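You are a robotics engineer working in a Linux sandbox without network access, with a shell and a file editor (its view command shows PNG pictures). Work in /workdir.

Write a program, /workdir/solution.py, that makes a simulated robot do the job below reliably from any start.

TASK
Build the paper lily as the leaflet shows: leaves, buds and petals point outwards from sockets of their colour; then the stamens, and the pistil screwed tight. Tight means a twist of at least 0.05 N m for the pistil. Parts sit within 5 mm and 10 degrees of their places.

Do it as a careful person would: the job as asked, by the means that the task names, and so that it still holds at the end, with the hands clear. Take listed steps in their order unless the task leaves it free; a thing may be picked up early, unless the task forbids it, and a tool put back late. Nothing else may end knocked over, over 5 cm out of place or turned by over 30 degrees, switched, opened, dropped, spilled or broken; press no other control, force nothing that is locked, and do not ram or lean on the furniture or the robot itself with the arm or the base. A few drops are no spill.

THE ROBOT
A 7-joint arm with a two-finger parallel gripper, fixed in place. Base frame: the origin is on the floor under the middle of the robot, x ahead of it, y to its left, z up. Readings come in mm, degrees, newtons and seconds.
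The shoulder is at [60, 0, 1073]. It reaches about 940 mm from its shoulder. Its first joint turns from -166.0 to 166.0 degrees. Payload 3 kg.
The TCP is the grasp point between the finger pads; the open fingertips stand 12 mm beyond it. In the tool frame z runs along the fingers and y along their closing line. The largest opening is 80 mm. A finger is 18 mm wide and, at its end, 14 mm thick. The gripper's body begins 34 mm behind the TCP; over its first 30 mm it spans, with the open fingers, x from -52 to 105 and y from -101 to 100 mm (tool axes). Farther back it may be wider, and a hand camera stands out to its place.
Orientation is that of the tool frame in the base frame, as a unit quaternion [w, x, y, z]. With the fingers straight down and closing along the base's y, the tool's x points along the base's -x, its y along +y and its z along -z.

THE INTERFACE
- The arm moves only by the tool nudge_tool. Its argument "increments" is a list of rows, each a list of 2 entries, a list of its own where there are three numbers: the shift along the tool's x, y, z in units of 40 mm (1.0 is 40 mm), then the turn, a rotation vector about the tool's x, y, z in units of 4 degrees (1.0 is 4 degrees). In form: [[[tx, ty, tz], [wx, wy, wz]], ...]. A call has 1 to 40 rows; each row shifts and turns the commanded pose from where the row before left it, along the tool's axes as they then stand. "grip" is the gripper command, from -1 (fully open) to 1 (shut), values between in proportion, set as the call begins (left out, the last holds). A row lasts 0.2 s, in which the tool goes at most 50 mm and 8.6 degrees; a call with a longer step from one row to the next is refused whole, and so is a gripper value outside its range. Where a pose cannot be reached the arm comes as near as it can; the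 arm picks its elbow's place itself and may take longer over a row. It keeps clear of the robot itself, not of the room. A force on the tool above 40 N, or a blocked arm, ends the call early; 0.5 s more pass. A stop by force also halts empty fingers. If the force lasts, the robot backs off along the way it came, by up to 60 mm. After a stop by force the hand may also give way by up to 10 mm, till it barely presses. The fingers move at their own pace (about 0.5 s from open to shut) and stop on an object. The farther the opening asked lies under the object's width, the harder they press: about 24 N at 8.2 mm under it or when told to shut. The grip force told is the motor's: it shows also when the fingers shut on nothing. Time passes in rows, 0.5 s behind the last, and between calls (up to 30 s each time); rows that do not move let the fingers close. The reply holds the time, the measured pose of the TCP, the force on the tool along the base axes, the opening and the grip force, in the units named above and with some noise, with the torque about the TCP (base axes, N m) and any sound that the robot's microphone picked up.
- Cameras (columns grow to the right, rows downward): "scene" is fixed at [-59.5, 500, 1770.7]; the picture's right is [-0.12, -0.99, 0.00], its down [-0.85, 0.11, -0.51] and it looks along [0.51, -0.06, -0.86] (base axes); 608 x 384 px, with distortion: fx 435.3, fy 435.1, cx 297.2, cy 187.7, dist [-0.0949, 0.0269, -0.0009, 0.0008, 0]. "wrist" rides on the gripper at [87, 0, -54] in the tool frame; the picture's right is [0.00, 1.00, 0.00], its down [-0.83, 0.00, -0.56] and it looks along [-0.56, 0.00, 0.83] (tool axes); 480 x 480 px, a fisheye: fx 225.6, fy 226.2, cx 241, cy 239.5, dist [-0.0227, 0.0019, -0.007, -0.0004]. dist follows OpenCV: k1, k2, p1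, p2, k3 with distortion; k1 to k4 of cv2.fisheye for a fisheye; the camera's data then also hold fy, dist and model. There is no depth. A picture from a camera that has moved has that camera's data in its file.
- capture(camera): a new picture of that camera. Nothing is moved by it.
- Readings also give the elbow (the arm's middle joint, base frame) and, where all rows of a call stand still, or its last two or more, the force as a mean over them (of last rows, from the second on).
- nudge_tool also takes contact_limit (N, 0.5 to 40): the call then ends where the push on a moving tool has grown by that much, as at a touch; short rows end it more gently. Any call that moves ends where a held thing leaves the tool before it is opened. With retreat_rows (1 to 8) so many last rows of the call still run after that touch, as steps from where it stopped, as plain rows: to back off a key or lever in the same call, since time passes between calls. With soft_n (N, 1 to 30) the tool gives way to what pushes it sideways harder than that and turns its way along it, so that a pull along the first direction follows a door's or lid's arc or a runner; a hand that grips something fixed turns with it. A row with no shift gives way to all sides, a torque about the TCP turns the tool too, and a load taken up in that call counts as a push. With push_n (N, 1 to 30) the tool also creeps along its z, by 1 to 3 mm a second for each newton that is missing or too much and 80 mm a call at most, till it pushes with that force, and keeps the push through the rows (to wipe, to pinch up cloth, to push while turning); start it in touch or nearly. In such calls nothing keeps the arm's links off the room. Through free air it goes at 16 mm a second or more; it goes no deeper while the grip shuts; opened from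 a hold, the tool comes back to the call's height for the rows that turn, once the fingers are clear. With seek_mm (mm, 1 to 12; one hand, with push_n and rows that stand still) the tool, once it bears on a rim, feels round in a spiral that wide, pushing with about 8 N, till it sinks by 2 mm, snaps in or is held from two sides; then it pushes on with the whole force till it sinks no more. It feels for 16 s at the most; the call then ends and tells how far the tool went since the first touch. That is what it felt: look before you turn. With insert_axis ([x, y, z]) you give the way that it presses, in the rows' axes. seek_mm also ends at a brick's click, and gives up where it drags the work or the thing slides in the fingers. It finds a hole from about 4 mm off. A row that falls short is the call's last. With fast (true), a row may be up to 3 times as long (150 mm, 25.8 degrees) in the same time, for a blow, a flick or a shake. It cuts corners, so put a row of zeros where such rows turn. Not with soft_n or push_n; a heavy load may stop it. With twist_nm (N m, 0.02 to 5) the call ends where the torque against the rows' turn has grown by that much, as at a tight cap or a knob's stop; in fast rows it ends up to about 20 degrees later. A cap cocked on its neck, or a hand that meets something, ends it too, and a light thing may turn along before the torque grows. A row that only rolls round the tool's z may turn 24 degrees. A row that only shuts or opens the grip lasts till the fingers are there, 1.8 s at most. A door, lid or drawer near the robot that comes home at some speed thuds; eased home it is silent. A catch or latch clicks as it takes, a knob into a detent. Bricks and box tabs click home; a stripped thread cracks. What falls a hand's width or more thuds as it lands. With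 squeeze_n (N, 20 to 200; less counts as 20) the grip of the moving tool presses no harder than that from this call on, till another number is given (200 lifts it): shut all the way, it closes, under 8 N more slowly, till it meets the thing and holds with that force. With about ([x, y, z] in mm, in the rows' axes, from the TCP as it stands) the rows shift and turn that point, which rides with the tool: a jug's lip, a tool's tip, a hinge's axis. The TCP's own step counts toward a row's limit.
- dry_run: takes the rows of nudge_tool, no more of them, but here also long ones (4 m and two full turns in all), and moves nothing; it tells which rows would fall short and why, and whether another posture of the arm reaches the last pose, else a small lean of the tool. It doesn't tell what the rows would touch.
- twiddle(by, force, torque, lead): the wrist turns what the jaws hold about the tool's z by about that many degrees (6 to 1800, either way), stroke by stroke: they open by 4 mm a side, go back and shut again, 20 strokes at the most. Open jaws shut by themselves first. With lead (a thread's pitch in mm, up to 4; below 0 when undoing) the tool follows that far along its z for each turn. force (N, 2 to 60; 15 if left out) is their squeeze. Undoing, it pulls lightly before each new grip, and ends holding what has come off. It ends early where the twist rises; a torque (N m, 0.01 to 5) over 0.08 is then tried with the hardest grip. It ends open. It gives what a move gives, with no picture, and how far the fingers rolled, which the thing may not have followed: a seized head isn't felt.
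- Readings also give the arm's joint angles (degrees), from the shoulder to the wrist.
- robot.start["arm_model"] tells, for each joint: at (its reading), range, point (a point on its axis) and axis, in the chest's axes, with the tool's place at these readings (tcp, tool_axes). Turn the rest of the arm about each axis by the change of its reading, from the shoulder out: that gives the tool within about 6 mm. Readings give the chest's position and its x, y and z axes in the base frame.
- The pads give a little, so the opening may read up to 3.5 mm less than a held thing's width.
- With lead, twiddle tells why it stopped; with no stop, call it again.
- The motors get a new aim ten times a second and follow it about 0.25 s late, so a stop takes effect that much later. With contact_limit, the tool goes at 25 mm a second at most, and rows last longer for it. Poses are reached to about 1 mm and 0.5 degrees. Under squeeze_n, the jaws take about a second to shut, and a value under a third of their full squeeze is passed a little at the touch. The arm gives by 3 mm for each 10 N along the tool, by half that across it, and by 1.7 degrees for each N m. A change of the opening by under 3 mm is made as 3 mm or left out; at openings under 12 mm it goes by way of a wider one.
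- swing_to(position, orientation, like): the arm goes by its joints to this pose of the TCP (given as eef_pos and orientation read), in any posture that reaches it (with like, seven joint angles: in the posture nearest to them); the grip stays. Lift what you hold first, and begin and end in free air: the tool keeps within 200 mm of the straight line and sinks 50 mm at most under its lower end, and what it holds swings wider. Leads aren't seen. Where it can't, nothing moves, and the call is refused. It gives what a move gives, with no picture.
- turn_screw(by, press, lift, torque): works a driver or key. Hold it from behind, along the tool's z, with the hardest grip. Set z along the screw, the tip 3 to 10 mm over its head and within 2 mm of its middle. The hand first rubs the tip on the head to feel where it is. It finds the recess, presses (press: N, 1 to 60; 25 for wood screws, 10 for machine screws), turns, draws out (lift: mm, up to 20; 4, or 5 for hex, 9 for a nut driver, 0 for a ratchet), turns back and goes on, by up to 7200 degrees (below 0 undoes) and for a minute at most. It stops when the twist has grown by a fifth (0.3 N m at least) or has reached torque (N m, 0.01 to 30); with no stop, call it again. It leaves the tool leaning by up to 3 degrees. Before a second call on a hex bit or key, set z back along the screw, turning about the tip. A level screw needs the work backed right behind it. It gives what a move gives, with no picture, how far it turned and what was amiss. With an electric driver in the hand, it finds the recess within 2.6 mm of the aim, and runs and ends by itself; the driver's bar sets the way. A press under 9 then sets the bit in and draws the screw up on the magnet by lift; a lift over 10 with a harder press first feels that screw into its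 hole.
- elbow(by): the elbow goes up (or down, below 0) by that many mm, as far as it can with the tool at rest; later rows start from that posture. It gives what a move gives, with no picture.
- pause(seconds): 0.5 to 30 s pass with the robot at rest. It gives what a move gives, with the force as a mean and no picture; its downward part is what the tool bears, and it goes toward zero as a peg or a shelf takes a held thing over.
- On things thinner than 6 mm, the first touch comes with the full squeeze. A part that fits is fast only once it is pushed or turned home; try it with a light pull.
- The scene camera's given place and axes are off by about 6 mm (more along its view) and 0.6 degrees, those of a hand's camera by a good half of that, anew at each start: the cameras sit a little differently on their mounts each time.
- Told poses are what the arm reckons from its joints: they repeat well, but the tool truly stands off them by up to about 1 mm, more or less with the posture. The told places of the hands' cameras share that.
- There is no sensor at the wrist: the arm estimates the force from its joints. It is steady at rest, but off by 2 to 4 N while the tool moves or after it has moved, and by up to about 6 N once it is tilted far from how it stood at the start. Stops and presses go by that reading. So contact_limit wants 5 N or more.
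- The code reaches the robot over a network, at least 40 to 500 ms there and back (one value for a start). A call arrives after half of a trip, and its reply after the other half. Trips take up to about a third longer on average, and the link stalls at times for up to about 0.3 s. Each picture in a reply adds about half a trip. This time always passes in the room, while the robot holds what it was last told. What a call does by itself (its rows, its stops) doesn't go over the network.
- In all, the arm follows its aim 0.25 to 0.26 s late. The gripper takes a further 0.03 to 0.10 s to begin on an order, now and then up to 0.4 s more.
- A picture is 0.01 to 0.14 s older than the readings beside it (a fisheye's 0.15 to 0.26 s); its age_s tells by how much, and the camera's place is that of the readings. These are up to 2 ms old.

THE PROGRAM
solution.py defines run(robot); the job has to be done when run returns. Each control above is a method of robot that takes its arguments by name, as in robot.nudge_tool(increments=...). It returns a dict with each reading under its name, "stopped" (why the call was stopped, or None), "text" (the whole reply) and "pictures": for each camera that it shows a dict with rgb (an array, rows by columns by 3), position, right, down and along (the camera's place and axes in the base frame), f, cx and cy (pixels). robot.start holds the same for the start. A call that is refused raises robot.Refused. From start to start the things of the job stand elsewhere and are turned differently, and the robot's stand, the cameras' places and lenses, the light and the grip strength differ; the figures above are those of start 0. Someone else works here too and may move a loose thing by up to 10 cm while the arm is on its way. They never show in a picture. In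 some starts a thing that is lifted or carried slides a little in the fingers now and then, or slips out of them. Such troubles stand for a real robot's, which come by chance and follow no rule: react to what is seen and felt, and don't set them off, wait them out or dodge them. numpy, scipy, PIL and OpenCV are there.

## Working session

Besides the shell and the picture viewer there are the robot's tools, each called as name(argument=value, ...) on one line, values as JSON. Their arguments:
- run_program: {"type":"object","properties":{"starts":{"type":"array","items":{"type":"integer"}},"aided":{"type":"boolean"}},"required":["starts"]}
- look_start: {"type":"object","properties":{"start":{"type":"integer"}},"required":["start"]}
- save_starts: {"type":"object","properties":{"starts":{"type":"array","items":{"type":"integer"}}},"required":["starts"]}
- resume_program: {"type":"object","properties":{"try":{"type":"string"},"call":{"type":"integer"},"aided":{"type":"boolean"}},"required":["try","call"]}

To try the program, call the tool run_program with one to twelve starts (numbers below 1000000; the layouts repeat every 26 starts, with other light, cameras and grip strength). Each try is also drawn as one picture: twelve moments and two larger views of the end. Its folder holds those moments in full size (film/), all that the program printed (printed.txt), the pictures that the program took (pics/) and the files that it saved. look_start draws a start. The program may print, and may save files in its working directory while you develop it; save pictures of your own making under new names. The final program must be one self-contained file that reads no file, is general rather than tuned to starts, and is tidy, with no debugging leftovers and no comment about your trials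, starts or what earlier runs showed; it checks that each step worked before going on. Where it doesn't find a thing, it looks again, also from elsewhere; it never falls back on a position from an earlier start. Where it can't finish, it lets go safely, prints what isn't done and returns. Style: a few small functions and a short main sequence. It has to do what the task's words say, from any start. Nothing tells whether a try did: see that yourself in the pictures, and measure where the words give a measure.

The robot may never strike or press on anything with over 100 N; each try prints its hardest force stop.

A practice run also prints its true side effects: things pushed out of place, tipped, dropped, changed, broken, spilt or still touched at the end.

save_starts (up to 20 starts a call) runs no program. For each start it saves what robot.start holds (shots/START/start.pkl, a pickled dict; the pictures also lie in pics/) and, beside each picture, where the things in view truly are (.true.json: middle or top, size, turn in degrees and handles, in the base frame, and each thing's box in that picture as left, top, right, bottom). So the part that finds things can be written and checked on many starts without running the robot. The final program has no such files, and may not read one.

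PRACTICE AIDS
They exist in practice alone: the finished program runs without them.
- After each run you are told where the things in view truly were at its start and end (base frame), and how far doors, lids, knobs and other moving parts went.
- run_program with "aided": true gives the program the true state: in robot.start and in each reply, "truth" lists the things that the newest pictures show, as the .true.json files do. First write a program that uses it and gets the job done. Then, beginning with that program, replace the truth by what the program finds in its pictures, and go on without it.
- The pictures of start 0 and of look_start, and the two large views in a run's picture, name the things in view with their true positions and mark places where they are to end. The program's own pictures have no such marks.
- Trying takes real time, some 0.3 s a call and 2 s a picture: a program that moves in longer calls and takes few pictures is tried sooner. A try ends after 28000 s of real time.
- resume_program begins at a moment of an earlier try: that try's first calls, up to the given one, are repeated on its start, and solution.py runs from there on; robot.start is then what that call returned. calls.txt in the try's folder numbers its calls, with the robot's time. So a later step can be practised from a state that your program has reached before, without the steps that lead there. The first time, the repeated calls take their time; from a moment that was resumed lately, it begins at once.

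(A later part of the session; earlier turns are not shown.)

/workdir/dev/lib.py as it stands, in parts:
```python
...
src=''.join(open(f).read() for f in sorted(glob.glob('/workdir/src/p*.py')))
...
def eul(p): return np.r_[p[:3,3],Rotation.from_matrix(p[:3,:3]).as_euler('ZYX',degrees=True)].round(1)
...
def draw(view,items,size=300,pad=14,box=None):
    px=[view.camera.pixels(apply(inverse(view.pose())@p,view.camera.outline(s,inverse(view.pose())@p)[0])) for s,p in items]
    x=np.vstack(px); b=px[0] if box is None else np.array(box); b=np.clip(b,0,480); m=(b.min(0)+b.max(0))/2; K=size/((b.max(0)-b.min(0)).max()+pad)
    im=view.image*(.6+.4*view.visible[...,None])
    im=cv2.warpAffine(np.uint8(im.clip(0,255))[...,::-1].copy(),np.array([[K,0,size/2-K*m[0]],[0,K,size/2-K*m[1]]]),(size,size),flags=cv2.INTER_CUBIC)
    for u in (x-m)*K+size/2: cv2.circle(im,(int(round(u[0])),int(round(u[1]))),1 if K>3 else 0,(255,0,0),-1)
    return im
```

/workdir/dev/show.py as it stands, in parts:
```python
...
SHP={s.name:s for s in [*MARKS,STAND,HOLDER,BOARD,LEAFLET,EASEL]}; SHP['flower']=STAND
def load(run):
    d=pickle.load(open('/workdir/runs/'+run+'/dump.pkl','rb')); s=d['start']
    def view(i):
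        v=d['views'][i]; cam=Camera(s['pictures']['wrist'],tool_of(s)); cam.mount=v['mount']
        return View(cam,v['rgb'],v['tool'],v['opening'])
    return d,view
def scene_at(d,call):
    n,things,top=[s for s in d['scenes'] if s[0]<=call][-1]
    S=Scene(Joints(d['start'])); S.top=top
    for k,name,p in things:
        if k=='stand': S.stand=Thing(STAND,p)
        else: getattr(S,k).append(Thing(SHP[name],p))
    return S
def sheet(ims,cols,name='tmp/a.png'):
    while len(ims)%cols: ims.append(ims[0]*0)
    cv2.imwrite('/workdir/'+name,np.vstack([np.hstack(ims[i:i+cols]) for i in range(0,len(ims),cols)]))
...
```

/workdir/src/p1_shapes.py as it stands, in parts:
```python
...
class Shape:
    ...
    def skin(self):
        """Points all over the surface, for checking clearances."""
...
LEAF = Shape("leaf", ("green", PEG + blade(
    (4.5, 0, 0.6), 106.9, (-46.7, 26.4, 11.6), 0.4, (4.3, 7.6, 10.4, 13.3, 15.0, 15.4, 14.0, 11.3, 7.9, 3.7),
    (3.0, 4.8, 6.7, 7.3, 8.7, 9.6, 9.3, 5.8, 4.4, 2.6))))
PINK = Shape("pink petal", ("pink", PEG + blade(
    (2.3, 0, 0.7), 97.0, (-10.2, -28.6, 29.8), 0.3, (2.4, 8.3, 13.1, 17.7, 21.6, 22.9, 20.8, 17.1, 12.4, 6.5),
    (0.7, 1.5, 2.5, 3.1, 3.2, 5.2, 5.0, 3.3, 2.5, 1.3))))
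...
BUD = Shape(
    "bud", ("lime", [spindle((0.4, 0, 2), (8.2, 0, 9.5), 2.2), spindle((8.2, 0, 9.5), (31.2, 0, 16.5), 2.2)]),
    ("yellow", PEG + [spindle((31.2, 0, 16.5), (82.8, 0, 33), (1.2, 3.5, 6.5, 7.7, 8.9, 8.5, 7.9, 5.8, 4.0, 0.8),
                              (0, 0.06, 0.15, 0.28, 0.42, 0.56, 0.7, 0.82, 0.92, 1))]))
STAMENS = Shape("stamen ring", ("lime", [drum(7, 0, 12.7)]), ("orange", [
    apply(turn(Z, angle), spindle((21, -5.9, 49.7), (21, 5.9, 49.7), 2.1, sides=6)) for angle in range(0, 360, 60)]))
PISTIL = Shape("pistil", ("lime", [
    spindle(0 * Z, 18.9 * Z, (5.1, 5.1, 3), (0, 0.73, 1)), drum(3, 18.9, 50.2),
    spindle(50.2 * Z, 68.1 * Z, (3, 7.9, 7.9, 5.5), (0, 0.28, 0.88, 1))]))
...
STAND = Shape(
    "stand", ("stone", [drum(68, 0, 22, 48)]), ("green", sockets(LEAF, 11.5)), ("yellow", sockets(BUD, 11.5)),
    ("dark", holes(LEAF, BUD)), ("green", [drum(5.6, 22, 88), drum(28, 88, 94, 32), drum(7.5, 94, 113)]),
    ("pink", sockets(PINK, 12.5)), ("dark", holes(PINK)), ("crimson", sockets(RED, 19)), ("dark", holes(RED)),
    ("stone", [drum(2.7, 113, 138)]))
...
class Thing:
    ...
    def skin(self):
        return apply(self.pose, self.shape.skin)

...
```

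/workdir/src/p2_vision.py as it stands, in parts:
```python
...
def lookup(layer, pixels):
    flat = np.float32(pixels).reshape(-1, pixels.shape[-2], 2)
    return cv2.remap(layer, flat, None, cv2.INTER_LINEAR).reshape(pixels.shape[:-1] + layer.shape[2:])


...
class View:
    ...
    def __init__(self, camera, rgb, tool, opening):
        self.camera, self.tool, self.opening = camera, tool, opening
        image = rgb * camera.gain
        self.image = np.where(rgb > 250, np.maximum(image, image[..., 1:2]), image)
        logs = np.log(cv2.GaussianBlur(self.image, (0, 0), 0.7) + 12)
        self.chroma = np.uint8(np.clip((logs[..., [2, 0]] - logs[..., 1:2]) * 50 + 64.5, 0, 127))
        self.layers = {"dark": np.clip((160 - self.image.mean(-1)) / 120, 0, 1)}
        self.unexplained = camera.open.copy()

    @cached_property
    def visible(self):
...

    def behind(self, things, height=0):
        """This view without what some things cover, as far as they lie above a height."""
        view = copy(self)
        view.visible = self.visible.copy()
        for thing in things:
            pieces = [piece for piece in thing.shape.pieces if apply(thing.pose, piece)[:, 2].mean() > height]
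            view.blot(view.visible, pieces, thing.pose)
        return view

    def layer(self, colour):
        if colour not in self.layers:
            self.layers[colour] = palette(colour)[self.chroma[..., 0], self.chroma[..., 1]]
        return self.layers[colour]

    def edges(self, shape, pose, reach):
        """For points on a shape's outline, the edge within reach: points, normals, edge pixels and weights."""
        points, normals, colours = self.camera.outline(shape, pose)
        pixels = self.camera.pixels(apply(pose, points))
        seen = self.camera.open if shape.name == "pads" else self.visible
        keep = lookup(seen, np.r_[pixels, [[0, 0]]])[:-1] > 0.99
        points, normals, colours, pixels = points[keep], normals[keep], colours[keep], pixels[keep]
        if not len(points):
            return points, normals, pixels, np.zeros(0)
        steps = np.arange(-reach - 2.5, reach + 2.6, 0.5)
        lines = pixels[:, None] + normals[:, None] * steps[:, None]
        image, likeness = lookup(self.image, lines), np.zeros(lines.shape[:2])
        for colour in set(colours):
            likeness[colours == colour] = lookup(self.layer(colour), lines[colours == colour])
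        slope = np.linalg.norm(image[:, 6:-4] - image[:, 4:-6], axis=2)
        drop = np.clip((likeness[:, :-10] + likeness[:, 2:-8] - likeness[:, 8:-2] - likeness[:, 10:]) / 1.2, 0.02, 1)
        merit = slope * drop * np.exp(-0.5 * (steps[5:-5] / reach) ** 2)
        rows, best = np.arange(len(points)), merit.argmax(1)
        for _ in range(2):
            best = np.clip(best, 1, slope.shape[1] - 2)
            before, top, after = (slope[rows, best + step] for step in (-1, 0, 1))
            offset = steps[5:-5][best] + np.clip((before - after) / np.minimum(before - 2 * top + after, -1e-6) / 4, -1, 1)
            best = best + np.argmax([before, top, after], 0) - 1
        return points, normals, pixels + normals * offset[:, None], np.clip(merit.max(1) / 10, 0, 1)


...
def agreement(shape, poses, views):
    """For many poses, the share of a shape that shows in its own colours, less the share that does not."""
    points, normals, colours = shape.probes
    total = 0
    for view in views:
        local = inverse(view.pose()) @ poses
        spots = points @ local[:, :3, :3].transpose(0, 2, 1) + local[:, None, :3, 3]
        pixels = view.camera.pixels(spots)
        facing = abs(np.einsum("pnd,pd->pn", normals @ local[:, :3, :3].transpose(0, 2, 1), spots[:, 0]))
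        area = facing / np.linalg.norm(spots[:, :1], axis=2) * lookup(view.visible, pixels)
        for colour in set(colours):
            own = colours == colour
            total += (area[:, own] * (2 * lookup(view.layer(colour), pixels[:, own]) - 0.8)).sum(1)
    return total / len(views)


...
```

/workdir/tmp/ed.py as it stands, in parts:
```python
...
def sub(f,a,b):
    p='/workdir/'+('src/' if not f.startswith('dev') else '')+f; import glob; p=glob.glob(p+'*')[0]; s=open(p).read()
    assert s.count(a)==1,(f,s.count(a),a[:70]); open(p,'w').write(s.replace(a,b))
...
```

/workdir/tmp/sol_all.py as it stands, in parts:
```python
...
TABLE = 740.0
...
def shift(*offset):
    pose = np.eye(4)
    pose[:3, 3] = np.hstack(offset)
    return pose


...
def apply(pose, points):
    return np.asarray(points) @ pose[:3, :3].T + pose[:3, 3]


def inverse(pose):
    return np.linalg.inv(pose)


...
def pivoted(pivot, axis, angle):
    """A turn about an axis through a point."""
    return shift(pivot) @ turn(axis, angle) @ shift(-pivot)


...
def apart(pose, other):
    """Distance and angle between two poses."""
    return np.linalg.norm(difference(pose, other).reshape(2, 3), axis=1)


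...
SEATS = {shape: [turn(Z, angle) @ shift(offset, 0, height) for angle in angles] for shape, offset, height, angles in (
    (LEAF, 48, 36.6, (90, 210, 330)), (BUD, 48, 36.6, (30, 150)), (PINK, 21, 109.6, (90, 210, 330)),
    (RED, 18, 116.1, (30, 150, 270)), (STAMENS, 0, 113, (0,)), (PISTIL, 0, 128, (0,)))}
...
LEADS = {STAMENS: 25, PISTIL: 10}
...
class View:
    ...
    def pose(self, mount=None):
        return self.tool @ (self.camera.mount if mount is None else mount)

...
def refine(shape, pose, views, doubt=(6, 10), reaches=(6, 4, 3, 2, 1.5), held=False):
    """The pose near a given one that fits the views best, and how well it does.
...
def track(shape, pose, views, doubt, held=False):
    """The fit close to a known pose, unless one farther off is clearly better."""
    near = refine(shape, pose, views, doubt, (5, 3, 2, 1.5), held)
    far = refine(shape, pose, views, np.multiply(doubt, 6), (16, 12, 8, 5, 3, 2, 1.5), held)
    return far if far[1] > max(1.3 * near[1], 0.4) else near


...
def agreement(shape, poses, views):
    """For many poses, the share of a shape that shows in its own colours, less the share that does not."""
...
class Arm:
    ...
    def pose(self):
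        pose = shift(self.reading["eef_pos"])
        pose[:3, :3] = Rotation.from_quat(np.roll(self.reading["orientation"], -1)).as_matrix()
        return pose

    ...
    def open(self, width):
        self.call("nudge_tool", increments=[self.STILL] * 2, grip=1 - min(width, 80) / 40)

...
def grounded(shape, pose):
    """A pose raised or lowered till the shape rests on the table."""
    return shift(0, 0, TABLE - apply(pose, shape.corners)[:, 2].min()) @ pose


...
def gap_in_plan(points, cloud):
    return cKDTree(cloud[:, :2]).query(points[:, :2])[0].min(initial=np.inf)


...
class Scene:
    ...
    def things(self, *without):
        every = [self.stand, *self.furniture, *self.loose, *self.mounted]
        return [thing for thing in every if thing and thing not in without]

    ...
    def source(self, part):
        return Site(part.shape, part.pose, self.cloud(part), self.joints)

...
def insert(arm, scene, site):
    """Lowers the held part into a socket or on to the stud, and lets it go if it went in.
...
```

View /workdir/tmp/a.png

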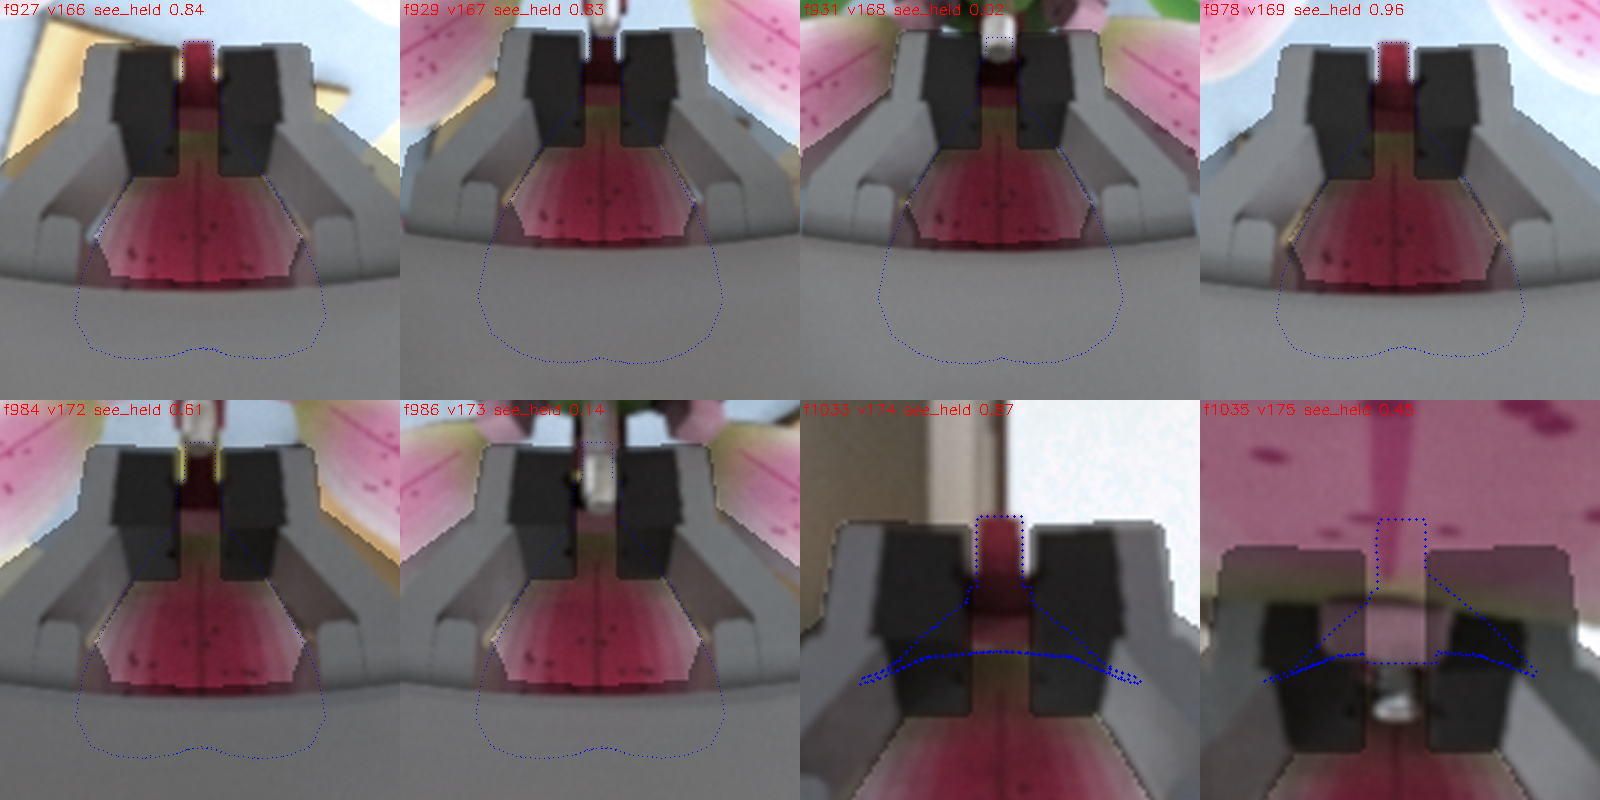

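```bash
cd /workdir; cat > tmp/t18.py <<'EOF'
import sys; sys.path.insert(0,'dev')
from show import *
d,view=load('041_start81'); S=scene_at(d,301)
p=[p for p in S.loose if p.shape is LEAF][0]; src=S.source(p)
print(src.covered, np.percentile(src.skin[:,2],(0,100)))
for t in S.things(p):
    print(t.shape.name, t.pose[:3,3].round(), round(gap_in_plan(t.skin,p.skin),1)) if gap_in_plan(t.skin,p.skin)<40 else 0
for s in (STAND,LEAF,PINK,BUD,STAMENS,PISTIL): print(s.name,len(s.skin),len(s.pieces),np.median(cKDTree(s.skin).query(s.skin,2)[0][:,1]).round(1))
EOF
./py tmp/t18.py; cat src/p1_shapes.py
```

```text
True [739.59 760.89]
board [299. 501. 740.] 0.1
holder [161. 494. 764.] 0.2
holder [190. 490. 764.] 23.8
stand 26167 27 1.0
leaf 1828 42 0.9
pink petal 1882 42 1.0
bud 1708 5 0.8
stamen ring 984 7 0.6
pistil 1095 3 0.7


# ---------------------------------------------------------------- shapes

def box(low, high):
    return np.array(list(product(*zip(low, high))), float)


def pillar(width, bottom, top):
    return box((-width / 2, -width / 2, bottom), (width / 2, width / 2, top))


def prism(outline, left, right):
    """A body with the given outline in x and z."""
    return np.array([(x, y, z) for x, z in outline for y in (left, right)], float)


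def spindle(start, end, radii, stations=(0, 1), sides=12):
    """A round body with the given radii at fractions of its length."""
    along = np.subtract(end, start)
    across = unit(np.cross(along, (0.1, 1, 0.01)))
    ring = np.array([turn(unit(along), 360 * side / sides)[:3, :3] @ across for side in range(sides)])
    return np.vstack([start + station * along + size * ring for station, size in np.broadcast(stations, radii)])


def drum(size, bottom, top, sides=16):
    return spindle(bottom * Z, top * Z, size, sides=sides)


def blade(root, length, slope, belly, widths, lifts):
    """The facets of a bent sheet that grows along x, with its rims lifted."""
    stations = [0, 6, 14, 25, 37, 50, 62, 74, 84, 93, 100]
    angles = np.radians(np.polyval(slope, (np.arange(101) + 0.5) / 100))
    ahead = np.outer(np.cos(angles), X) + np.outer(np.sin(angles), Z)
    spine = root + (np.cumsum(ahead, 0) - ahead)[stations] * length / 100
    sideways = np.outer([*widths, 0.3], Y)
    upwards = np.cross(ahead[stations], Y) * np.c_[[*lifts, 0]]
    section = ((-1, 1), (-0.5, belly), (0, 0), (0.5, belly), (1, 1))
    grid = np.stack([spine + side * sideways + lift * upwards for side, lift in section], 1)
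    return [grid[i:i + 2, j:j + 2].reshape(4, 3) for i in range(10) for j in range(4)]


class Shape:
    """A thing as groups of convex pieces with their colour, listed from the bottom up."""

    def __init__(self, name, *groups, grain=1.5):
        self.name, self.layers, self.grain = name, groups, grain
        self.colours = np.array([colour for colour, pieces in groups for _ in pieces])
        self.groups = np.array([index + 1 for index, (_, pieces) in enumerate(groups) for _ in pieces])
        self.pieces = [piece for _, pieces in groups for piece in pieces]
        self.corners = np.vstack(self.pieces)

    @cached_property
    def facets(self):
        """Triangles, their normals scaled by the area that they can show, and their colours."""
        triangles, shares, colours = [], [], []
        for piece, colour in zip(self.pieces, self.colours):
            faces = [[0, 1, 2], [1, 2, 3]] if len(piece) == 4 else ConvexHull(piece).simplices
            triangles += list(piece[faces])
            shares += [0.5 if len(piece) == 4 else 0.25] * len(faces)
            colours += [colour] * len(faces)
        a, b, c = np.swapaxes(triangles, 0, 1)
        return np.array(triangles), np.cross(b - a, c - a) * np.c_[shares], np.array(colours)

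    @cached_property
    def probes(self):
        """A few points spread evenly over the surface, with their normals, scaled to a total of 1, and their colours."""
        triangles, normals, colours = self.facets
        areas = np.linalg.norm(normals, axis=1)
        picks = np.searchsorted(np.cumsum(areas), np.linspace(0.002, 0.998, 200) * areas.sum())
        points = np.einsum("nk,nkd->nd", np.random.default_rng(0).dirichlet([1, 1, 1], 200), triangles[picks])
        return points, normals[picks] / areas[picks, None] / 200, colours[picks]

    @cached_property
    def skin(self):
        """Points all over the surface, for checking clearances."""
        points = []
        for a, b, c in self.facets[0]:
            steps = int(np.linalg.norm([b - a, c - a, c - b], axis=1).max() / self.grain) + 1
            i, j = np.triu_indices(steps + 1)
            points.append(a + np.outer(i / steps, b - a) + np.outer(1 - j / steps, c - a))
        points = np.vstack(points)
        return points[np.unique(np.round(points / self.grain), axis=0, return_index=True)[1]]

    @cached_property
    def middle(self):
        return self.probes[0].mean(0)


# Parts have their origin in the collar above the peg, x towards their tip and z up along the peg.
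PEG = [pillar(5.9, -13.9, -3.1), pillar(8.6, -3.1, 3.1)]
LEAF = Shape("leaf", ("green", PEG + blade(
    (4.5, 0, 0.6), 106.9, (-46.7, 26.4, 11.6), 0.4, (4.3, 7.6, 10.4, 13.3, 15.0, 15.4, 14.0, 11.3, 7.9, 3.7),
    (3.0, 4.8, 6.7, 7.3, 8.7, 9.6, 9.3, 5.8, 4.4, 2.6))))
PINK = Shape("pink petal", ("pink", PEG + blade(
    (2.3, 0, 0.7), 97.0, (-10.2, -28.6, 29.8), 0.3, (2.4, 8.3, 13.1, 17.7, 21.6, 22.9, 20.8, 17.1, 12.4, 6.5),
    (0.7, 1.5, 2.5, 3.1, 3.2, 5.2, 5.0, 3.3, 2.5, 1.3))))
RED = Shape("red petal", ("red", PEG + blade(
    (3.0, 0, 0.8), 96.3, (-60.6, 4.0, 34.5), 0.2, (4.0, 8.9, 14.1, 19.4, 24.3, 27.1, 25.1, 20.4, 15.1, 7.7),
    (1.1, 2.2, 3.8, 5.1, 5.6, 7.5, 8.3, 5.8, 4.0, 2.3))))
BUD = Shape(
    "bud", ("lime", [spindle((0.4, 0, 2), (8.2, 0, 9.5), 2.2), spindle((8.2, 0, 9.5), (31.2, 0, 16.5), 2.2)]),
    ("yellow", PEG + [spindle((31.2, 0, 16.5), (82.8, 0, 33), (1.2, 3.5, 6.5, 7.7, 8.9, 8.5, 7.9, 5.8, 4.0, 0.8),
                              (0, 0.06, 0.15, 0.28, 0.42, 0.56, 0.7, 0.82, 0.92, 1))]))
STAMENS = Shape("stamen ring", ("lime", [drum(7, 0, 12.7)]), ("orange", [
    apply(turn(Z, angle), spindle((21, -5.9, 49.7), (21, 5.9, 49.7), 2.1, sides=6)) for angle in range(0, 360, 60)]))
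PISTIL = Shape("pistil", ("lime", [
    spindle(0 * Z, 18.9 * Z, (5.1, 5.1, 3), (0, 0.73, 1)), drum(3, 18.9, 50.2),
    spindle(50.2 * Z, 68.1 * Z, (3, 7.9, 7.9, 5.5), (0, 0.28, 0.88, 1))]))

# Where the parts end, in the frame of the stand, in the leaflet's order.
SEATS = {shape: [turn(Z, angle) @ shift(offset, 0, height) for angle in angles] for shape, offset, height, angles in (
    (LEAF, 48, 36.6, (90, 210, 330)), (BUD, 48, 36.6, (30, 150)), (PINK, 21, 109.6, (90, 210, 330)),
    (RED, 18, 116.1, (30, 150, 270)), (STAMENS, 0, 113, (0,)), (PISTIL, 0, 128, (0,)))}

# The pitch with which a part lies on the table, the right way up.
RESTING = {LEAF: 17, PINK: 20, RED: 24}
# The attitudes in which the other parts stay put.
STEADY = {BUD: [turn(X, 80), turn(X, -80), turn(Y, 27)], STAMENS: [np.eye(4)], PISTIL: [np.eye(4)]}
# How far above its seat a part meets the stud; pegs meet their socket's rim 11 mm above it.
LEADS = {STAMENS: 25, PISTIL: 10}


def sockets(shape, depth):
    return [apply(seat, pillar(11.3, -3.1 - depth, -3.1)) for seat in SEATS[shape]]


def holes(*shapes):
    return [apply(seat, pillar(6.8, -3.2, -3.1)) for shape in shapes for seat in SEATS[shape]]


STAND = Shape(
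    "stand", ("stone", [drum(68, 0, 22, 48)]), ("green", sockets(LEAF, 11.5)), ("yellow", sockets(BUD, 11.5)),
    ("dark", holes(LEAF, BUD)), ("green", [drum(5.6, 22, 88), drum(28, 88, 94, 32), drum(7.5, 94, 113)]),
    ("pink", sockets(PINK, 12.5)), ("dark", holes(PINK)), ("crimson", sockets(RED, 19)), ("dark", holes(RED)),
    ("stone", [drum(2.7, 113, 138)]))
BOARD = Shape("board", ("wood", [box((-115, -105, 0), (115, 105, 10))]), grain=4)
HOLDER = Shape("holder", ("wood", [pillar(11.3, -14.1, -3.1)]), ("dark", [pillar(6.8, -3.2, -3.1)]))
LEAFLET = Shape("leaflet", ("stone", [prism([(-96, 0), (96, 0), (0, 268)], -210, 210)]))
EASEL = Shape("easel", ("stone", [LEAFLET.corners * (1.08, 1.04, 1.02)]), grain=7)  # the room kept round the leaflet


# How far a pose may be off, in mm and degrees, for a part that lies about and for one that was put into a socket.
LYING, SOCKETED = (3, 8), (0.8, 0.8, 0.3, 2, 2, 2)
FLAT = (4, 4, 0.1, 0.01, 0.01, 2)  # and for a thing that stands flat


@dataclass(eq=False)
class Thing:
    shape: Shape
    pose: np.ndarray
    doubt: tuple = LYING
    barred: list = field(default_factory=list)  # the grips that have failed on it

    @property
    def middle(self):
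        return apply(self.pose, self.shape.middle)

    @property
    def skin(self):
        return apply(self.pose, self.shape.skin)

    @property
    def plugged(self):
        """Whether it stands with its peg in a socket."""
        return self.shape not in LEADS and tilt(self.pose) < 10

    @property
    def grips(self):
        return [grip for grip in grips(self.shape) if grip not in self.barred]


def both_fingers(opening, *pieces):
    return [(piece + opening / 2 * Y) * (1, side, 1) for piece in pieces for side in (1, -1)]


PAD = np.array([(-9.3, -5.2), (9.3, -5.2), (9.3, 8.26), (5.4, 12.16), (-5.4, 12.16), (-9.3, 8.26)])


def pads(opening):
    """The black pads as the camera sees them, in the tool frame."""
    pad = np.vstack([prism(PAD, 0.84, 9), prism(PAD * 0.946 + (0, 0.19), 0, 0)])
    return Shape("pads", ("dark", both_fingers(opening, pad)))


def knuckles(opening):
    links = [((8, -5.2), (14.5, -5.2), (14, -18), (26, -18)), ((14, -18), (27, -18), (11, -24), (11, -35), (27, -35))]
    return both_fingers(opening, *(np.array([(x, y, z) for x in (-10, 10) for y, z in link]) for link in links))


def screen(opening):
    """The parts of the hand that block the camera's view."""
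    body = [prism([(21, -35.7), (28, -100)], y, y + 20) for y in range(-100, 100, 20)]
    return both_fingers(opening, prism(PAD, 0, 14)) + knuckles(opening) + body


def fingers(opening):
    return both_fingers(opening, box((-9, 0, -6), (9, 14, 12.2))) + knuckles(opening)


FINGERTIPS = Shape("fingertips", ("dark", fingers(0)[:2]))
LENS = (87, 0, -54)
# The rest of the hand: body, connector, camera, the camera's bracket, flange and wrist.
PALM = [np.vstack([box((-x, -y, z), (x, y, -60)) for x, y, z in (
            (21, 60, -34.7), (13, 92, -34.7), (15, 98, -39.5), (20, 102, -48), (28, 102, -100))]),
        box((-52, -17, -82), (-25, 17, -45)), prism([(100, -53), (116, -72), (93, -87), (77, -68)], -15, 15),
        prism([(25, -92), (80, -67), (88, -82), (25, -110)], -6, 6), drum(40, -115, -100, 8), drum(52, -270, -115, 8)]
```

```bash
cd /workdir; cp -r src tmp/src_v6; cat tmp/ed.py; cat dev/lib.py | head -40; cat > tmp/e.py <<'EOF'
from ed import *
sub('p2_vision','''        self.unexplained = camera.open.copy()
''','''        self.unexplained = camera.open.copy()
        self.depth = np.full_like(camera.open, 9999)  # how far off the things are that are known to be in view
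''')
s=open('../src/p2_vision.py').read()
a=s.index('    def behind(self'); b=s.index('    def layer(self')
s=s[:a]+'''    def behind(self, *things):
        """This view, for measuring what some things may partly hide."""
        points = apply(inverse(self.pose()), np.vstack([thing.skin for thing in things] + [-Z]))
        columns, rows = np.int32(self.camera.pixels(points) + 0.5).clip(0, len(self.depth) - 1).T
        view, depth = copy(self), np.full_like(self.depth, 9999)
        np.minimum.at(depth, (rows, columns), np.float32(np.linalg.norm(points, axis=1)))
        view.depth = np.minimum(self.depth, cv2.erode(depth, np.ones((7, 7))))
        return view

    def shows(self, points, pixels):
        """How far points in the camera's frame are in plain view."""
        return lookup(self.visible, pixels) * (lookup(self.depth, pixels) > np.linalg.norm(points, axis=-1) - 6)

'''+s[b:]
open('../src/p2_vision.py','w').write(s)
sub('p2_vision','''        pixels = self.camera.pixels(apply(pose, points))
        seen = self.camera.open if shape.name == "pads" else self.visible
        keep = lookup(seen, np.r_[pixels, [[0, 0]]])[:-1] > 0.99
        points, normals, colours, pixels = points[keep], normals[keep], colours[keep], pixels[keep]
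''','''        pixels = self.camera.pixels(apply(pose, points))
        if len(points) and shape.name != "pads":
            keep = self.shows(apply(pose, points), pixels) > 0.99
            points, normals, colours, pixels = points[keep], normals[keep], colours[keep], pixels[keep]
''')
sub('p2_vision','axis=2) * lookup(view.visible, pixels)','axis=2) * view.shows(spots, pixels)')
EOF
cd tmp && python3 e.py; python3 -c "import numpy; print(numpy.__version__)"; grep -n "behind" ../src/*.py
```

```text
import re,sys
def sub(f,a,b):
    p='/workdir/'+('src/' if not f.startswith('dev') else '')+f; import glob; p=glob.glob(p+'*')[0]; s=open(p).read()
    assert s.count(a)==1,(f,s.count(a),a[:70]); open(p,'w').write(s.replace(a,b))
def fn(f,name,new):
    """replace a top-level def (or a method, if name starts with spaces)"""
    import glob; p=glob.glob('/workdir/src/'+f+'*')[0]; s=open(p).read(); ind=name[:len(name)-len(name.lstrip())]
    m=re.search(r'^%sdef %s\(.*?(?=\n+%s\S|\n+\S|\Z)'%(ind,name.strip(),ind),s,re.S|re.M); assert m,name
    open(p,'w').write(s[:m.start()]+new.strip('\n')+s[m.end():]+('\n' if m.end()==len(s) else ''))
import sys,pickle,time,glob,os
src=''.join(open(f).read() for f in sorted(glob.glob('/workdir/src/p*.py')))
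open('/workdir/tmp/sol_all.py','w').write(src)
exec(compile(src,'/workdir/tmp/sol_all.py','exec'))
from mont import mont
np.set_printoptions(linewidth=200,precision=2,suppress=True)
def eul(p): return np.r_[p[:3,3],Rotation.from_matrix(p[:3,:3]).as_euler('ZYX',degrees=True)].round(1)
def ypr(pos,*a):
    p=shift(pos); p[:3,:3]=Rotation.from_euler('ZYX',a,degrees=True).as_matrix(); return p
def tool_of(r):
    p=shift(r['eef_pos']); p[:3,:3]=Rotation.from_quat(np.roll(r['orientation'],-1)).as_matrix(); return p
def loadn(n,cal=True):
    d=pickle.load(open(f'/workdir/data/s{n}.pkl','rb')); cam=Camera(d['start']['pictures']['wrist'],tool_of(d['start']))
    mk=lambda:[View(cam,v['pic']['rgb'],v['tool'],v['opening']) for v in d['views']]
    if cal: calibrate(cam,mk()[1:4])
    truth={}
    for v in d['views']:
        for t in v['truth']: truth[(t['name'],tuple(np.round(np.array(t['centre'])[:2])))]=t
    return cam,mk(),list(truth.values())
def draw(view,items,size=300,pad=14,box=None):
    px=[view.camera.pixels(apply(inverse(view.pose())@p,view.camera.outline(s,inverse(view.pose())@p)[0])) for s,p in items]
    x=np.vstack(px); b=px[0] if box is None else np.array(box); b=np.clip(b,0,480); m=(b.min(0)+b.max(0))/2; K=size/((b.max(0)-b.min(0)).max()+pad)
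    im=view.image*(.6+.4*view.visible[...,None])
    im=cv2.warpAffine(np.uint8(im.clip(0,255))[...,::-1].copy(),np.array([[K,0,size/2-K*m[0]],[0,K,size/2-K*m[1]]]),(size,size),flags=cv2.INTER_CUBIC)
    for u in (x-m)*K+size/2: cv2.circle(im,(int(round(u[0])),int(round(u[1]))),1 if K>3 else 0,(255,0,0),-1)
    return im
2.3.5
../src/p2_vision.py:111:    def behind(self, *things):
../src/p6_moves.py:164:    views = [view.behind([scene.stand, *scene.mounted], part.skin[:, 2].max()) for view in views]
../src/p6_moves.py:205:    return view.behind([Thing(part.shape, view.tool @ part.pose)]), quality
../src/p6_moves.py:214:    view = arm.look().behind([scene.stand, *scene.mounted], part.skin[:, 2].max())
../src/p6_moves.py:304:    views = [view.behind(scene.mounted) for view in (view, see_held(arm, least)[0])]
```

```bash
cd /workdir; cat > tmp/t19.py <<'EOF'
import sys; sys.path.insert(0,'dev')
from show import *
from multiprocessing import Pool
def one(run):
    d,view=load(run); out=[]
    for k,(name,p0,p,vs,q,who) in enumerate(d['fits']):
        if who!='see_held': continue
        v=view(vs[0]); S=scene_at(d,d['views'][vs[0]]['call']); sh=SHP[name]
        seats=[S.stand.pose@s for s in SEATS[sh]]; off=min((p0[:3,3]-s[:3,3] for s in seats),key=np.linalg.norm)
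        if np.linalg.norm(off[:2])>8 or off[2]>45: continue
        pose=inverse(v.tool)@p0; doubt=np.repeat([.6,2.],3)
        if v.opening<8.6 and abs(pose[1,1])>.7: doubt[[1,3,5]]/=5
        f,q2=track(sh,pose,[v.behind(S.stand,*S.mounted)],doubt,held=True)
        out.append((run,k,name,off[2]<LEADS.get(sh,11)+4,q,q2,*apart(p0,p),*apart(pose,f)))
    return out
runs=[os.path.basename(r) for r in sorted(glob.glob('runs/04[01]_*'))]
R=sum(Pool(8).map(one,runs),[])
for name in sorted({r[2] for r in R}):
    for low in (0,1):
        A=np.array([r[4:] for r in R if r[2]==name and r[3]==low]); 
        print(name,'bottom' if low else 'near',len(A),'q',np.percentile(A[:,0],(5,25,50)),'masked',np.percentile(A[:,1],(5,25,50)),'moved',((A[:,2]>1.5)|(A[:,3]>4)).sum(),((A[:,4]>1.5)|(A[:,5]>4)).sum())
for r in R:
    if abs(r[6]-r[8])>1.2 or abs(r[7]-r[9])>4: print(*r[:4],np.array(r[4:]))
EOF
nproc; OMP_NUM_THREADS=1 ./py tmp/t19.py
```

```text
2
bud near 53 q [0.01 0.01 0.04] masked [0.   0.   0.07] moved 0 0
bud bottom 85 q [0.01 0.01 0.02] masked [0. 0. 0.] moved 5 6
leaf near 87 q [0.04 0.23 0.3 ] masked [0.01 0.3  0.55] moved 0 0
leaf bottom 106 q [0.   0.01 0.02] masked [0. 0. 0.] moved 0 1
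pink petal near 63 q [0.61 0.7  0.78] masked [0.43 0.68 0.75] moved 0 0
pink petal bottom 88 q [0.4  0.49 0.58] masked [0.15 0.47 0.6 ] moved 16 0
pistil near 21 q [0.5  0.71 0.77] masked [0.5  0.71 0.78] moved 3 3
pistil bottom 28 q [0.42 0.56 0.66] masked [0.42 0.56 0.67] moved 11 7
red petal near 113 q [0.36 0.46 0.6 ] masked [0.2  0.34 0.42] moved 8 17
red petal bottom 156 q [0.03 0.07 0.18] masked [0.  0.  0.1] moved 12 0
stamen ring near 13 q [0.78 0.82 0.83] masked [0.78 0.82 0.83] moved 0 0
stamen ring bottom 13 q [0.77 0.79 0.8 ] masked [0.77 0.79 0.8 ] moved 0 0
040_start54 150 pink petal True [ 0.82  0.7   1.58 19.69  0.59  0.87]
040_start54 177 pink petal True [0.69 0.58 0.82 4.89 0.14 0.64]
040_start54 203 red petal False [0.6  0.41 0.24 0.91 0.88 5.16]
040_start54 210 red petal True [ 0.54  0.13  7.73 16.24  0.32  0.45]
040_start54 245 red petal True [ 0.46  0.1   2.57 12.62  0.37  0.8 ]
040_start54 247 red petal True [ 0.44  0.13  5.41 11.38  0.22  0.28]
040_start54 249 red petal True [0.47 0.03 2.93 4.07 0.13 0.16]
040_start54 284 red petal True [ 0.45  0.13  5.03 12.38  0.21  0.28]
040_start54 286 red petal True [ 0.42  0.13  6.3  12.71  0.21  0.24]
040_start54 320 red petal True [ 0.47  0.13  6.88 14.59  0.27  0.38]
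040_start55 264 pink petal True [0.77 0.3  5.85 6.73 0.32 1.12]
040_start55 265 pink petal True [0.57 0.   2.38 4.32 0.04 0.02]
040_start55 323 red petal True [0.44 0.17 5.96 8.51 0.21 0.36]
040_start55 397 red petal False [0.79 0.53 0.08 0.98 1.83 1.37]
040_start55 404 red petal True [ 0.48  0.02  6.19 12.48  0.31  0.46]
040_start59 241 red petal False [ 0.81  0.27  3.72 12.89  0.13  0.2 ]
040_start59 455 pistil True [0.59 0.6  1.98 1.81 0.69 0.75]
040_start62 287 pink petal True [ 0.85  0.84  1.6  14.04  0.51  0.84]
040_start62 313 red petal True [ 0.53  0.35  5.31 10.31  0.43  0.26]
040_start63 366 red petal False [ 0.7   0.6   0.51  2.28  2.53 11.74]
040_start63 431 pistil True [0.56 0.58 2.12 2.09 0.74 1.01]
040_start64 186 pink petal True [0.58 0.44 3.43 9.92 0.74 1.86]
041_start53 882 pink petal True [ 0.91  0.77  2.37 21.06  0.11  0.38]
041_start53 1238 red petal True [ 0.42  0.    3.83 15.42  0.    0.  ]
041_start79 1386 red petal False [0.75 0.65 0.6  0.48 1.9  6.31]
041_start79 1612 red petal True [0.46 0.   6.76 8.95 0.02 0.03]
041_start79 1647 pistil True [0.61 0.64 1.33 0.98 2.54 2.03]
041_start80 1356 pink petal True [0.52 0.39 0.87 6.69 0.28 0.48]
041_start80 1368 pink petal True [ 0.85  0.73  1.59 11.71  0.11  0.03]
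041_start82 1741 pink petal True [ 0.7   0.5   1.81 12.18  0.41  0.87]
041_start82 1769 pink petal True [ 0.95  0.79  2.51 20.21  0.24  0.93]
041_start82 2116 red petal False [0.67 0.75 0.68 0.77 1.94 7.03]
041_start82 2167 red petal False [0.56 0.75 0.4  0.6  1.43 9.63]
041_start82 2218 red petal False [ 0.64  0.78  0.45  0.75  1.66 10.02]
041_start82 2320 red petal False [0.65 0.78 0.47 0.8  1.77 9.16]
041_start82 2371 red petal False [0.64 0.65 0.42 0.7  3.44 0.42]
041_start83 929 red petal False [ 0.83  0.5   1.78 16.08  5.01  3.06]
041_start83 980 red petal False [0.7  0.59 0.12 0.99 3.68 2.25]
041_start83 984 red petal False [0.61 0.5  0.1  0.53 3.15 1.5 ]
041_start83 1035 red petal False [0.45 0.   3.08 4.34 0.   0.  ]
041_start83 1316 red petal False [0.56 0.25 1.41 3.06 0.11 0.2 ]
041_start83 1468 red petal False [0.49 0.49 1.66 3.65 0.18 0.19]
041_start83 1595 red petal False [0.65 0.67 0.22 1.04 4.96 4.86]
041_start83 1646 red petal False [0.78 0.72 0.31 1.12 5.   0.81]
041_start84 844 red petal False [0.85 0.35 1.07 5.51 0.19 0.26]
041_start84 1058 pistil True [0.43 0.47 2.11 1.73 0.6  0.38]
041_start85 1535 pink petal True [ 0.67  0.47  3.72 12.97  0.49  0.43]
041_start85 1564 pink petal True [0.61 0.2  7.56 3.66 0.49 0.77]
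041_start85 1620 pink petal True [0.44 0.13 1.76 2.86 0.15 0.3 ]
041_start85 1625 pink petal True [0.67 0.12 5.91 5.09 0.18 0.27]
041_start85 1659 pink petal True [ 0.65  0.6   3.43 14.41  0.15  0.11]
041_start85 2131 red petal False [ 0.78  0.28  1.44 14.23  0.37  0.71]
041_start85 2135 red petal False [0.63 0.66 0.08 0.07 1.7  9.7 ]
041_start85 2515 red petal False [0.52 0.43 0.47 0.89 1.81 1.46]
041_start85 2617 red petal False [ 0.8   0.53  0.54 14.49  0.95  2.59]
```

```bash
cd /workdir; cat > tmp/t19.py <<'EOF'
import sys; sys.path.insert(0,'dev')
from show import *
from multiprocessing import Pool
def one(run):
    d,view=load(run); out=[]; F=[(k,*f) for k,f in enumerate(d['fits']) if f[5]=='see_held']; openq=None
    for j,(k,name,p0,p,vs,q,who) in enumerate(F):
        v=view(vs[0]); S=scene_at(d,d['views'][vs[0]]['call']); sh=SHP[name]
        seats=[S.stand.pose@s for s in SEATS[sh]]; off=min((p0[:3,3]-s[:3,3] for s in seats),key=np.linalg.norm)
        if np.linalg.norm(off[:2])>8 or off[2]>45: openq=q; openp=inverse(v.tool)@p; continue
        if off[2]>LEADS.get(sh,11)+4: continue
        pose=openp; doubt=np.repeat([.6,2.],3)
        if v.opening<8.6 and abs(pose[1,1])>.7: doubt[[1,3,5]]/=5
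        f,q2=refine(sh,pose,[v.behind(S.stand,*S.mounted)],doubt,(5,3,2,1.5),held=True)
        nxt=F[j+1] if j+1<len(F) and F[j+1][4][0]==vs[0]+1 else None
        later=apart(pose,inverse(d['views'][nxt[4][0]]['tool'])@nxt[3]) if nxt else (-1,-1)
        out.append((run,k,name,openq,q2,*apart(pose,f),*later))
    return out
runs=[os.path.basename(r) for r in sorted(glob.glob('runs/04[01]_*')+glob.glob('runs/038_*'))]
R=sum(Pool(2).map(one,runs),[])
for r in R:
    if r[4]>0.3 and (r[7]>1.5 or r[8]>4): print(*r[:3],np.array(r[3:]))
for name in sorted({r[2] for r in R}):
    A=np.array([r[3:] for r in R if r[2]==name]); ok=A[:,1]>np.maximum(.3,.7*A[:,0]); print(name,len(A),'seen',ok.sum(),'moved later',((A[:,4]>1.5)|(A[:,5]>4)).sum())
EOF
OMP_NUM_THREADS=1 ./py tmp/t19.py
```

```text
038_start29 208 bud [0.87 0.76 1.51 1.3  3.59 3.42]
038_start29 209 bud [0.87 0.77 3.54 3.31 4.59 4.31]
038_start31 144 bud [0.92 0.82 2.5  2.37 3.69 3.78]
038_start31 145 bud [0.92 0.83 4.24 4.16 5.01 5.56]
038_start31 146 bud [0.92 0.77 6.31 6.16 4.95 5.52]
038_start31 242 pink petal [ 0.92  0.83  0.18  0.4   2.17 17.93]
038_start35 151 bud [0.84 0.76 1.26 1.25 1.73 1.57]
038_start35 152 bud [0.84 0.77 2.05 1.94 2.76 2.7 ]
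038_start35 153 bud [0.84 0.77 4.46 4.02 7.23 6.59]
038_start35 154 bud [0.84 0.76 6.27 5.81 7.4  7.24]
038_start35 155 bud [0.84 0.73 6.25 5.87 7.41 7.4 ]
038_start35 156 bud [0.84 0.74 6.23 5.96 7.2  7.17]
038_start35 512 pistil [0.73 0.69 3.8  3.16 6.03 5.  ]
038_start35 514 pistil [0.73 0.59 1.88 1.41 6.05 4.91]
040_start54 105 bud [0.87 0.78 1.37 1.47 2.09 2.02]
040_start54 106 bud [0.87 0.79 2.1  2.01 2.09 2.01]
040_start55 265 pink petal [0.89 0.31 0.11 0.58 3.05 7.11]
040_start59 130 bud [0.76 0.76 2.   1.89 2.69 2.43]
040_start59 131 bud [0.76 0.74 2.6  2.31 3.33 3.19]
040_start59 132 bud [0.76 0.73 3.1  2.95 3.09 2.96]
040_start59 248 red petal [0.69 0.33 1.76 0.28 2.04 0.36]
040_start63 423 pistil [0.89 0.67 4.15 3.88 4.29 4.11]
040_start63 425 pistil [0.79 0.57 1.22 1.15 3.34 3.12]
040_start63 427 pistil [0.88 0.55 1.89 1.95 2.15 1.86]
041_start79 1008 bud [0.82 0.75 1.81 1.8  2.32 2.33]
bud 134 seen 34 moved later 30
leaf 163 seen 9 moved later 12
pink petal 122 seen 72 moved later 5
pistil 67 seen 62 moved later 5
red petal 198 seen 57 moved later 14
stamen ring 18 seen 18 moved later 0
```

```bash
cd /workdir; cat tmp/t17.py | head -20; cat > tmp/t20.py <<'EOF'
import sys; sys.path.insert(0,'dev')
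from show import *
from multiprocessing import Pool
def one(run):
    d,view=load(run); out=[]; last=None
    for k,(name,p0,p,vs,q,who) in enumerate(d['fits']):
        if who!='see_held' or q<0.6 or name==last: continue
        v=view(vs[0]); sh=SHP[name]; last=name
        true=inverse(v.tool)@p; pose=pivoted(7*Z,Y,[-30,25,50][k%3])@true
        fits=[refine(sh, shift(0, 0, slide) @ pivoted(7 * Z, Y, angle) @ pose, [v], (3, 0.6, 3, 2, 5, 2),(12, 8, 5, 3, 2, 1.5), held=True) for angle, slide in product(range(-88, 89, 8), (0, 4))]
        P=np.array([f[0] for f in fits]); Q=np.array([f[1] for f in fits]); A=agreement(sh,v.tool@P,[v])
        out.append((run,k,name,P,Q,A,true))
    return out
runs=[os.path.basename(r) for r in sorted(glob.glob('runs/04[01]_*'))]
pickle.dump(sum(Pool(2).map(one,runs),[]),open('tmp/swung.pkl','wb'))
EOF
OMP_NUM_THREADS=1 ./py tmp/t20.py; cat > tmp/t21.py <<'EOF'
import sys; sys.path.insert(0,'dev')
from show import *
R=pickle.load(open('tmp/swung.pkl','rb'))
for label,score in (('q',lambda Q,A:Q),('q+a',lambda Q,A:Q+A),('q+a/max',lambda Q,A:Q+A/max(A.max(),1e-3)),('q+.5a/max',lambda Q,A:Q+.5*A/max(A.max(),1e-3)),('q*a',lambda Q,A:Q*A),('filter',lambda Q,A:Q*(A>.7*A.max()))):
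    bad=[]
    for run,k,name,P,Q,A,true in R:
        b=score(Q,A).argmax(); e=apart(P[b],true)
        if (e>(3,8)).any(): bad.append((run[9:],k,name[:4],*e.round().astype(int).tolist(),round(float(Q[b]),2)))
    print(label,len(R),len(bad),bad[:9])
EOF
./py tmp/t21.py
```

```text
from show import *
import re
ims=[]
for run in sorted(os.listdir('runs')):
    if run[:3] not in ('035','036','037','038','040') or not os.path.exists(f'runs/{run}/dump.pkl'): continue
    L=open(f'runs/{run}/log.txt').read().split('\n')
    idx=[i for i,l in enumerate(L) if 'sits badly' in l]
    if not idx: continue
    d,view=load(run)
    for i in idx[:2]:
        f=[int(m[1]) for l in L[max(0,i-9):i] if (m:=re.match(r'c\d+ +f(\d+) see_held',l))][-1]
        name,p0,p,vs,q,who=d['fits'][f]; v=view(vs[0]); g=inverse(v.tool)@p0; t=time.time()
        a,qa=find_swung(SHP[name],g,v); print(run,f,name,'op %.1f'%v.opening,'%.2f -> %.2f'%(q,qa),difference(g,a).round(1),'%.1fs'%(time.time()-t))
        ims.append(draw(v,[(SHP[name],v.tool@a)],250,box=[(60,60),(420,420)]))
sheet(ims[:10],5)
q 110 14 [('53', 27, 'pink', 3, 9, 0.77), ('54', 198, 'red ', 8, 58, 0.88), ('55', 26, 'pink', 2, 10, 0.94), ('59', 38, 'leaf', 7, 27, 0.86), ('59', 236, 'red ', 9, 62, 0.96), ('63', 30, 'leaf', 3, 2, 0.99), ('53', 841, 'pink', 6, 45, 1.0), ('79', 37, 'leaf', 4, 2, 0.99), ('79', 1234, 'pink', 9, 55, 0.95)]
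q+a 110 16 [('53', 27, 'pink', 2, 14, 0.75), ('54', 143, 'pink', 4, 34, 0.7), ('54', 198, 'red ', 3, 17, 0.86), ('54', 302, 'red ', 6, 5, 0.93), ('55', 20, 'red ', 3, 20, 0.41), ('59', 236, 'red ', 1, 9, 0.8), ('62', 304, 'red ', 1, 12, 0.97), ('63', 30, 'leaf', 3, 1, 0.99), ('79', 37, 'leaf', 4, 2, 0.99)]
q+a/max 110 21 [('53', 27, 'pink', 2, 14, 0.75), ('54', 143, 'pink', 4, 34, 0.7), ('54', 198, 'red ', 3, 17, 0.86), ('54', 302, 'red ', 6, 5, 0.93), ('55', 20, 'red ', 3, 20, 0.41), ('55', 233, 'pink', 1, 19, 0.73), ('59', 182, 'pink', 1, 21, 0.65), ('59', 236, 'red ', 1, 9, 0.8), ('62', 304, 'red ', 1, 12, 0.97)]
q+.5a/max 110 15 [('53', 27, 'pink', 2, 14, 0.75), ('54', 143, 'pink', 4, 34, 0.7), ('54', 198, 'red ', 3, 17, 0.86), ('54', 302, 'red ', 6, 5, 0.93), ('59', 236, 'red ', 1, 9, 0.8), ('62', 304, 'red ', 1, 12, 0.97), ('63', 30, 'leaf', 3, 1, 0.99), ('79', 37, 'leaf', 4, 2, 0.99), ('79', 1330, 'red ', 4, 14, 0.91)]
q*a 110 23 [('53', 27, 'pink', 2, 14, 0.75), ('53', 33, 'leaf', 1, 25, 0.77), ('54', 143, 'pink', 4, 34, 0.7), ('54', 198, 'red ', 3, 17, 0.86), ('54', 302, 'red ', 6, 5, 0.93), ('55', 20, 'red ', 3, 20, 0.41), ('55', 233, 'pink', 1, 19, 0.73), ('59', 182, 'pink', 1, 21, 0.65), ('59', 236, 'red ', 1, 9, 0.8)]
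filter 110 36 [('53', 27, 'pink', 2, 14, 0.75), ('53', 33, 'leaf', 3, 27, 0.71), ('54', 25, 'leaf', 1, 16, 0.79), ('54', 143, 'pink', 4, 34, 0.7), ('54', 198, 'red ', 2, 9, 0.87), ('54', 302, 'red ', 2, 22, 0.32), ('55', 20, 'red ', 2, 17, 0.43), ('55', 233, 'pink', 1, 14, 0.74), ('59', 182, 'pink', 1, 14, 0.75)]
```

```bash
cd /workdir; cat > tmp/t22.py <<'EOF'
import sys; sys.path.insert(0,'dev')
from show import *
d,view=load('041_start81'); ims=[]
for f in (357,358,363,364):
    name,p0,p,vs,q,who=d['fits'][f]; V=[view(i) for i in vs]
    g=grounded(LEAF,p); a,qa=refine(LEAF,g,V,(4,6),(8,6,4,3,2,1.5))
    print(f,who,'%.2f'%q,eul(p),'low %.1f'%(apply(p,LEAF.corners)[:,2].min()-TABLE),'-> %.2f'%qa,eul(a),'low %.1f'%(apply(a,LEAF.corners)[:,2].min()-TABLE))
    if f in(357,363): ims+=[draw(v,[(LEAF,a)],400,40) for v in V]
sheet(ims,4)
EOF
./py tmp/t22.py
```

```text
357 inspect 0.52 [ 83.1 526.4 756.8 -49.5   7.5  62.1] low 7.0 -> 0.49 [ 85.2 522.7 752.9 -49.2   6.1  61.7] low 3.5
358 search 0.52 [ 84.8 521.6 758.2 -48.4   9.   62.8] low 6.3 -> 0.49 [ 85.1 522.7 753.1 -49.1   6.2  61.6] low 3.7
363 inspect 0.57 [ 92.2 523.3 754.6 -63.    8.   61.5] low 4.6 -> 0.56 [ 92.2 523.4 754.3 -63.    7.9  61.4] low 4.4
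364 search 0.58 [ 93.  523.9 751.8 -63.3   9.2  59.9] low 1.0 -> 0.56 [ 92.2 523.4 754.2 -63.    7.6  61.5] low 4.5
```

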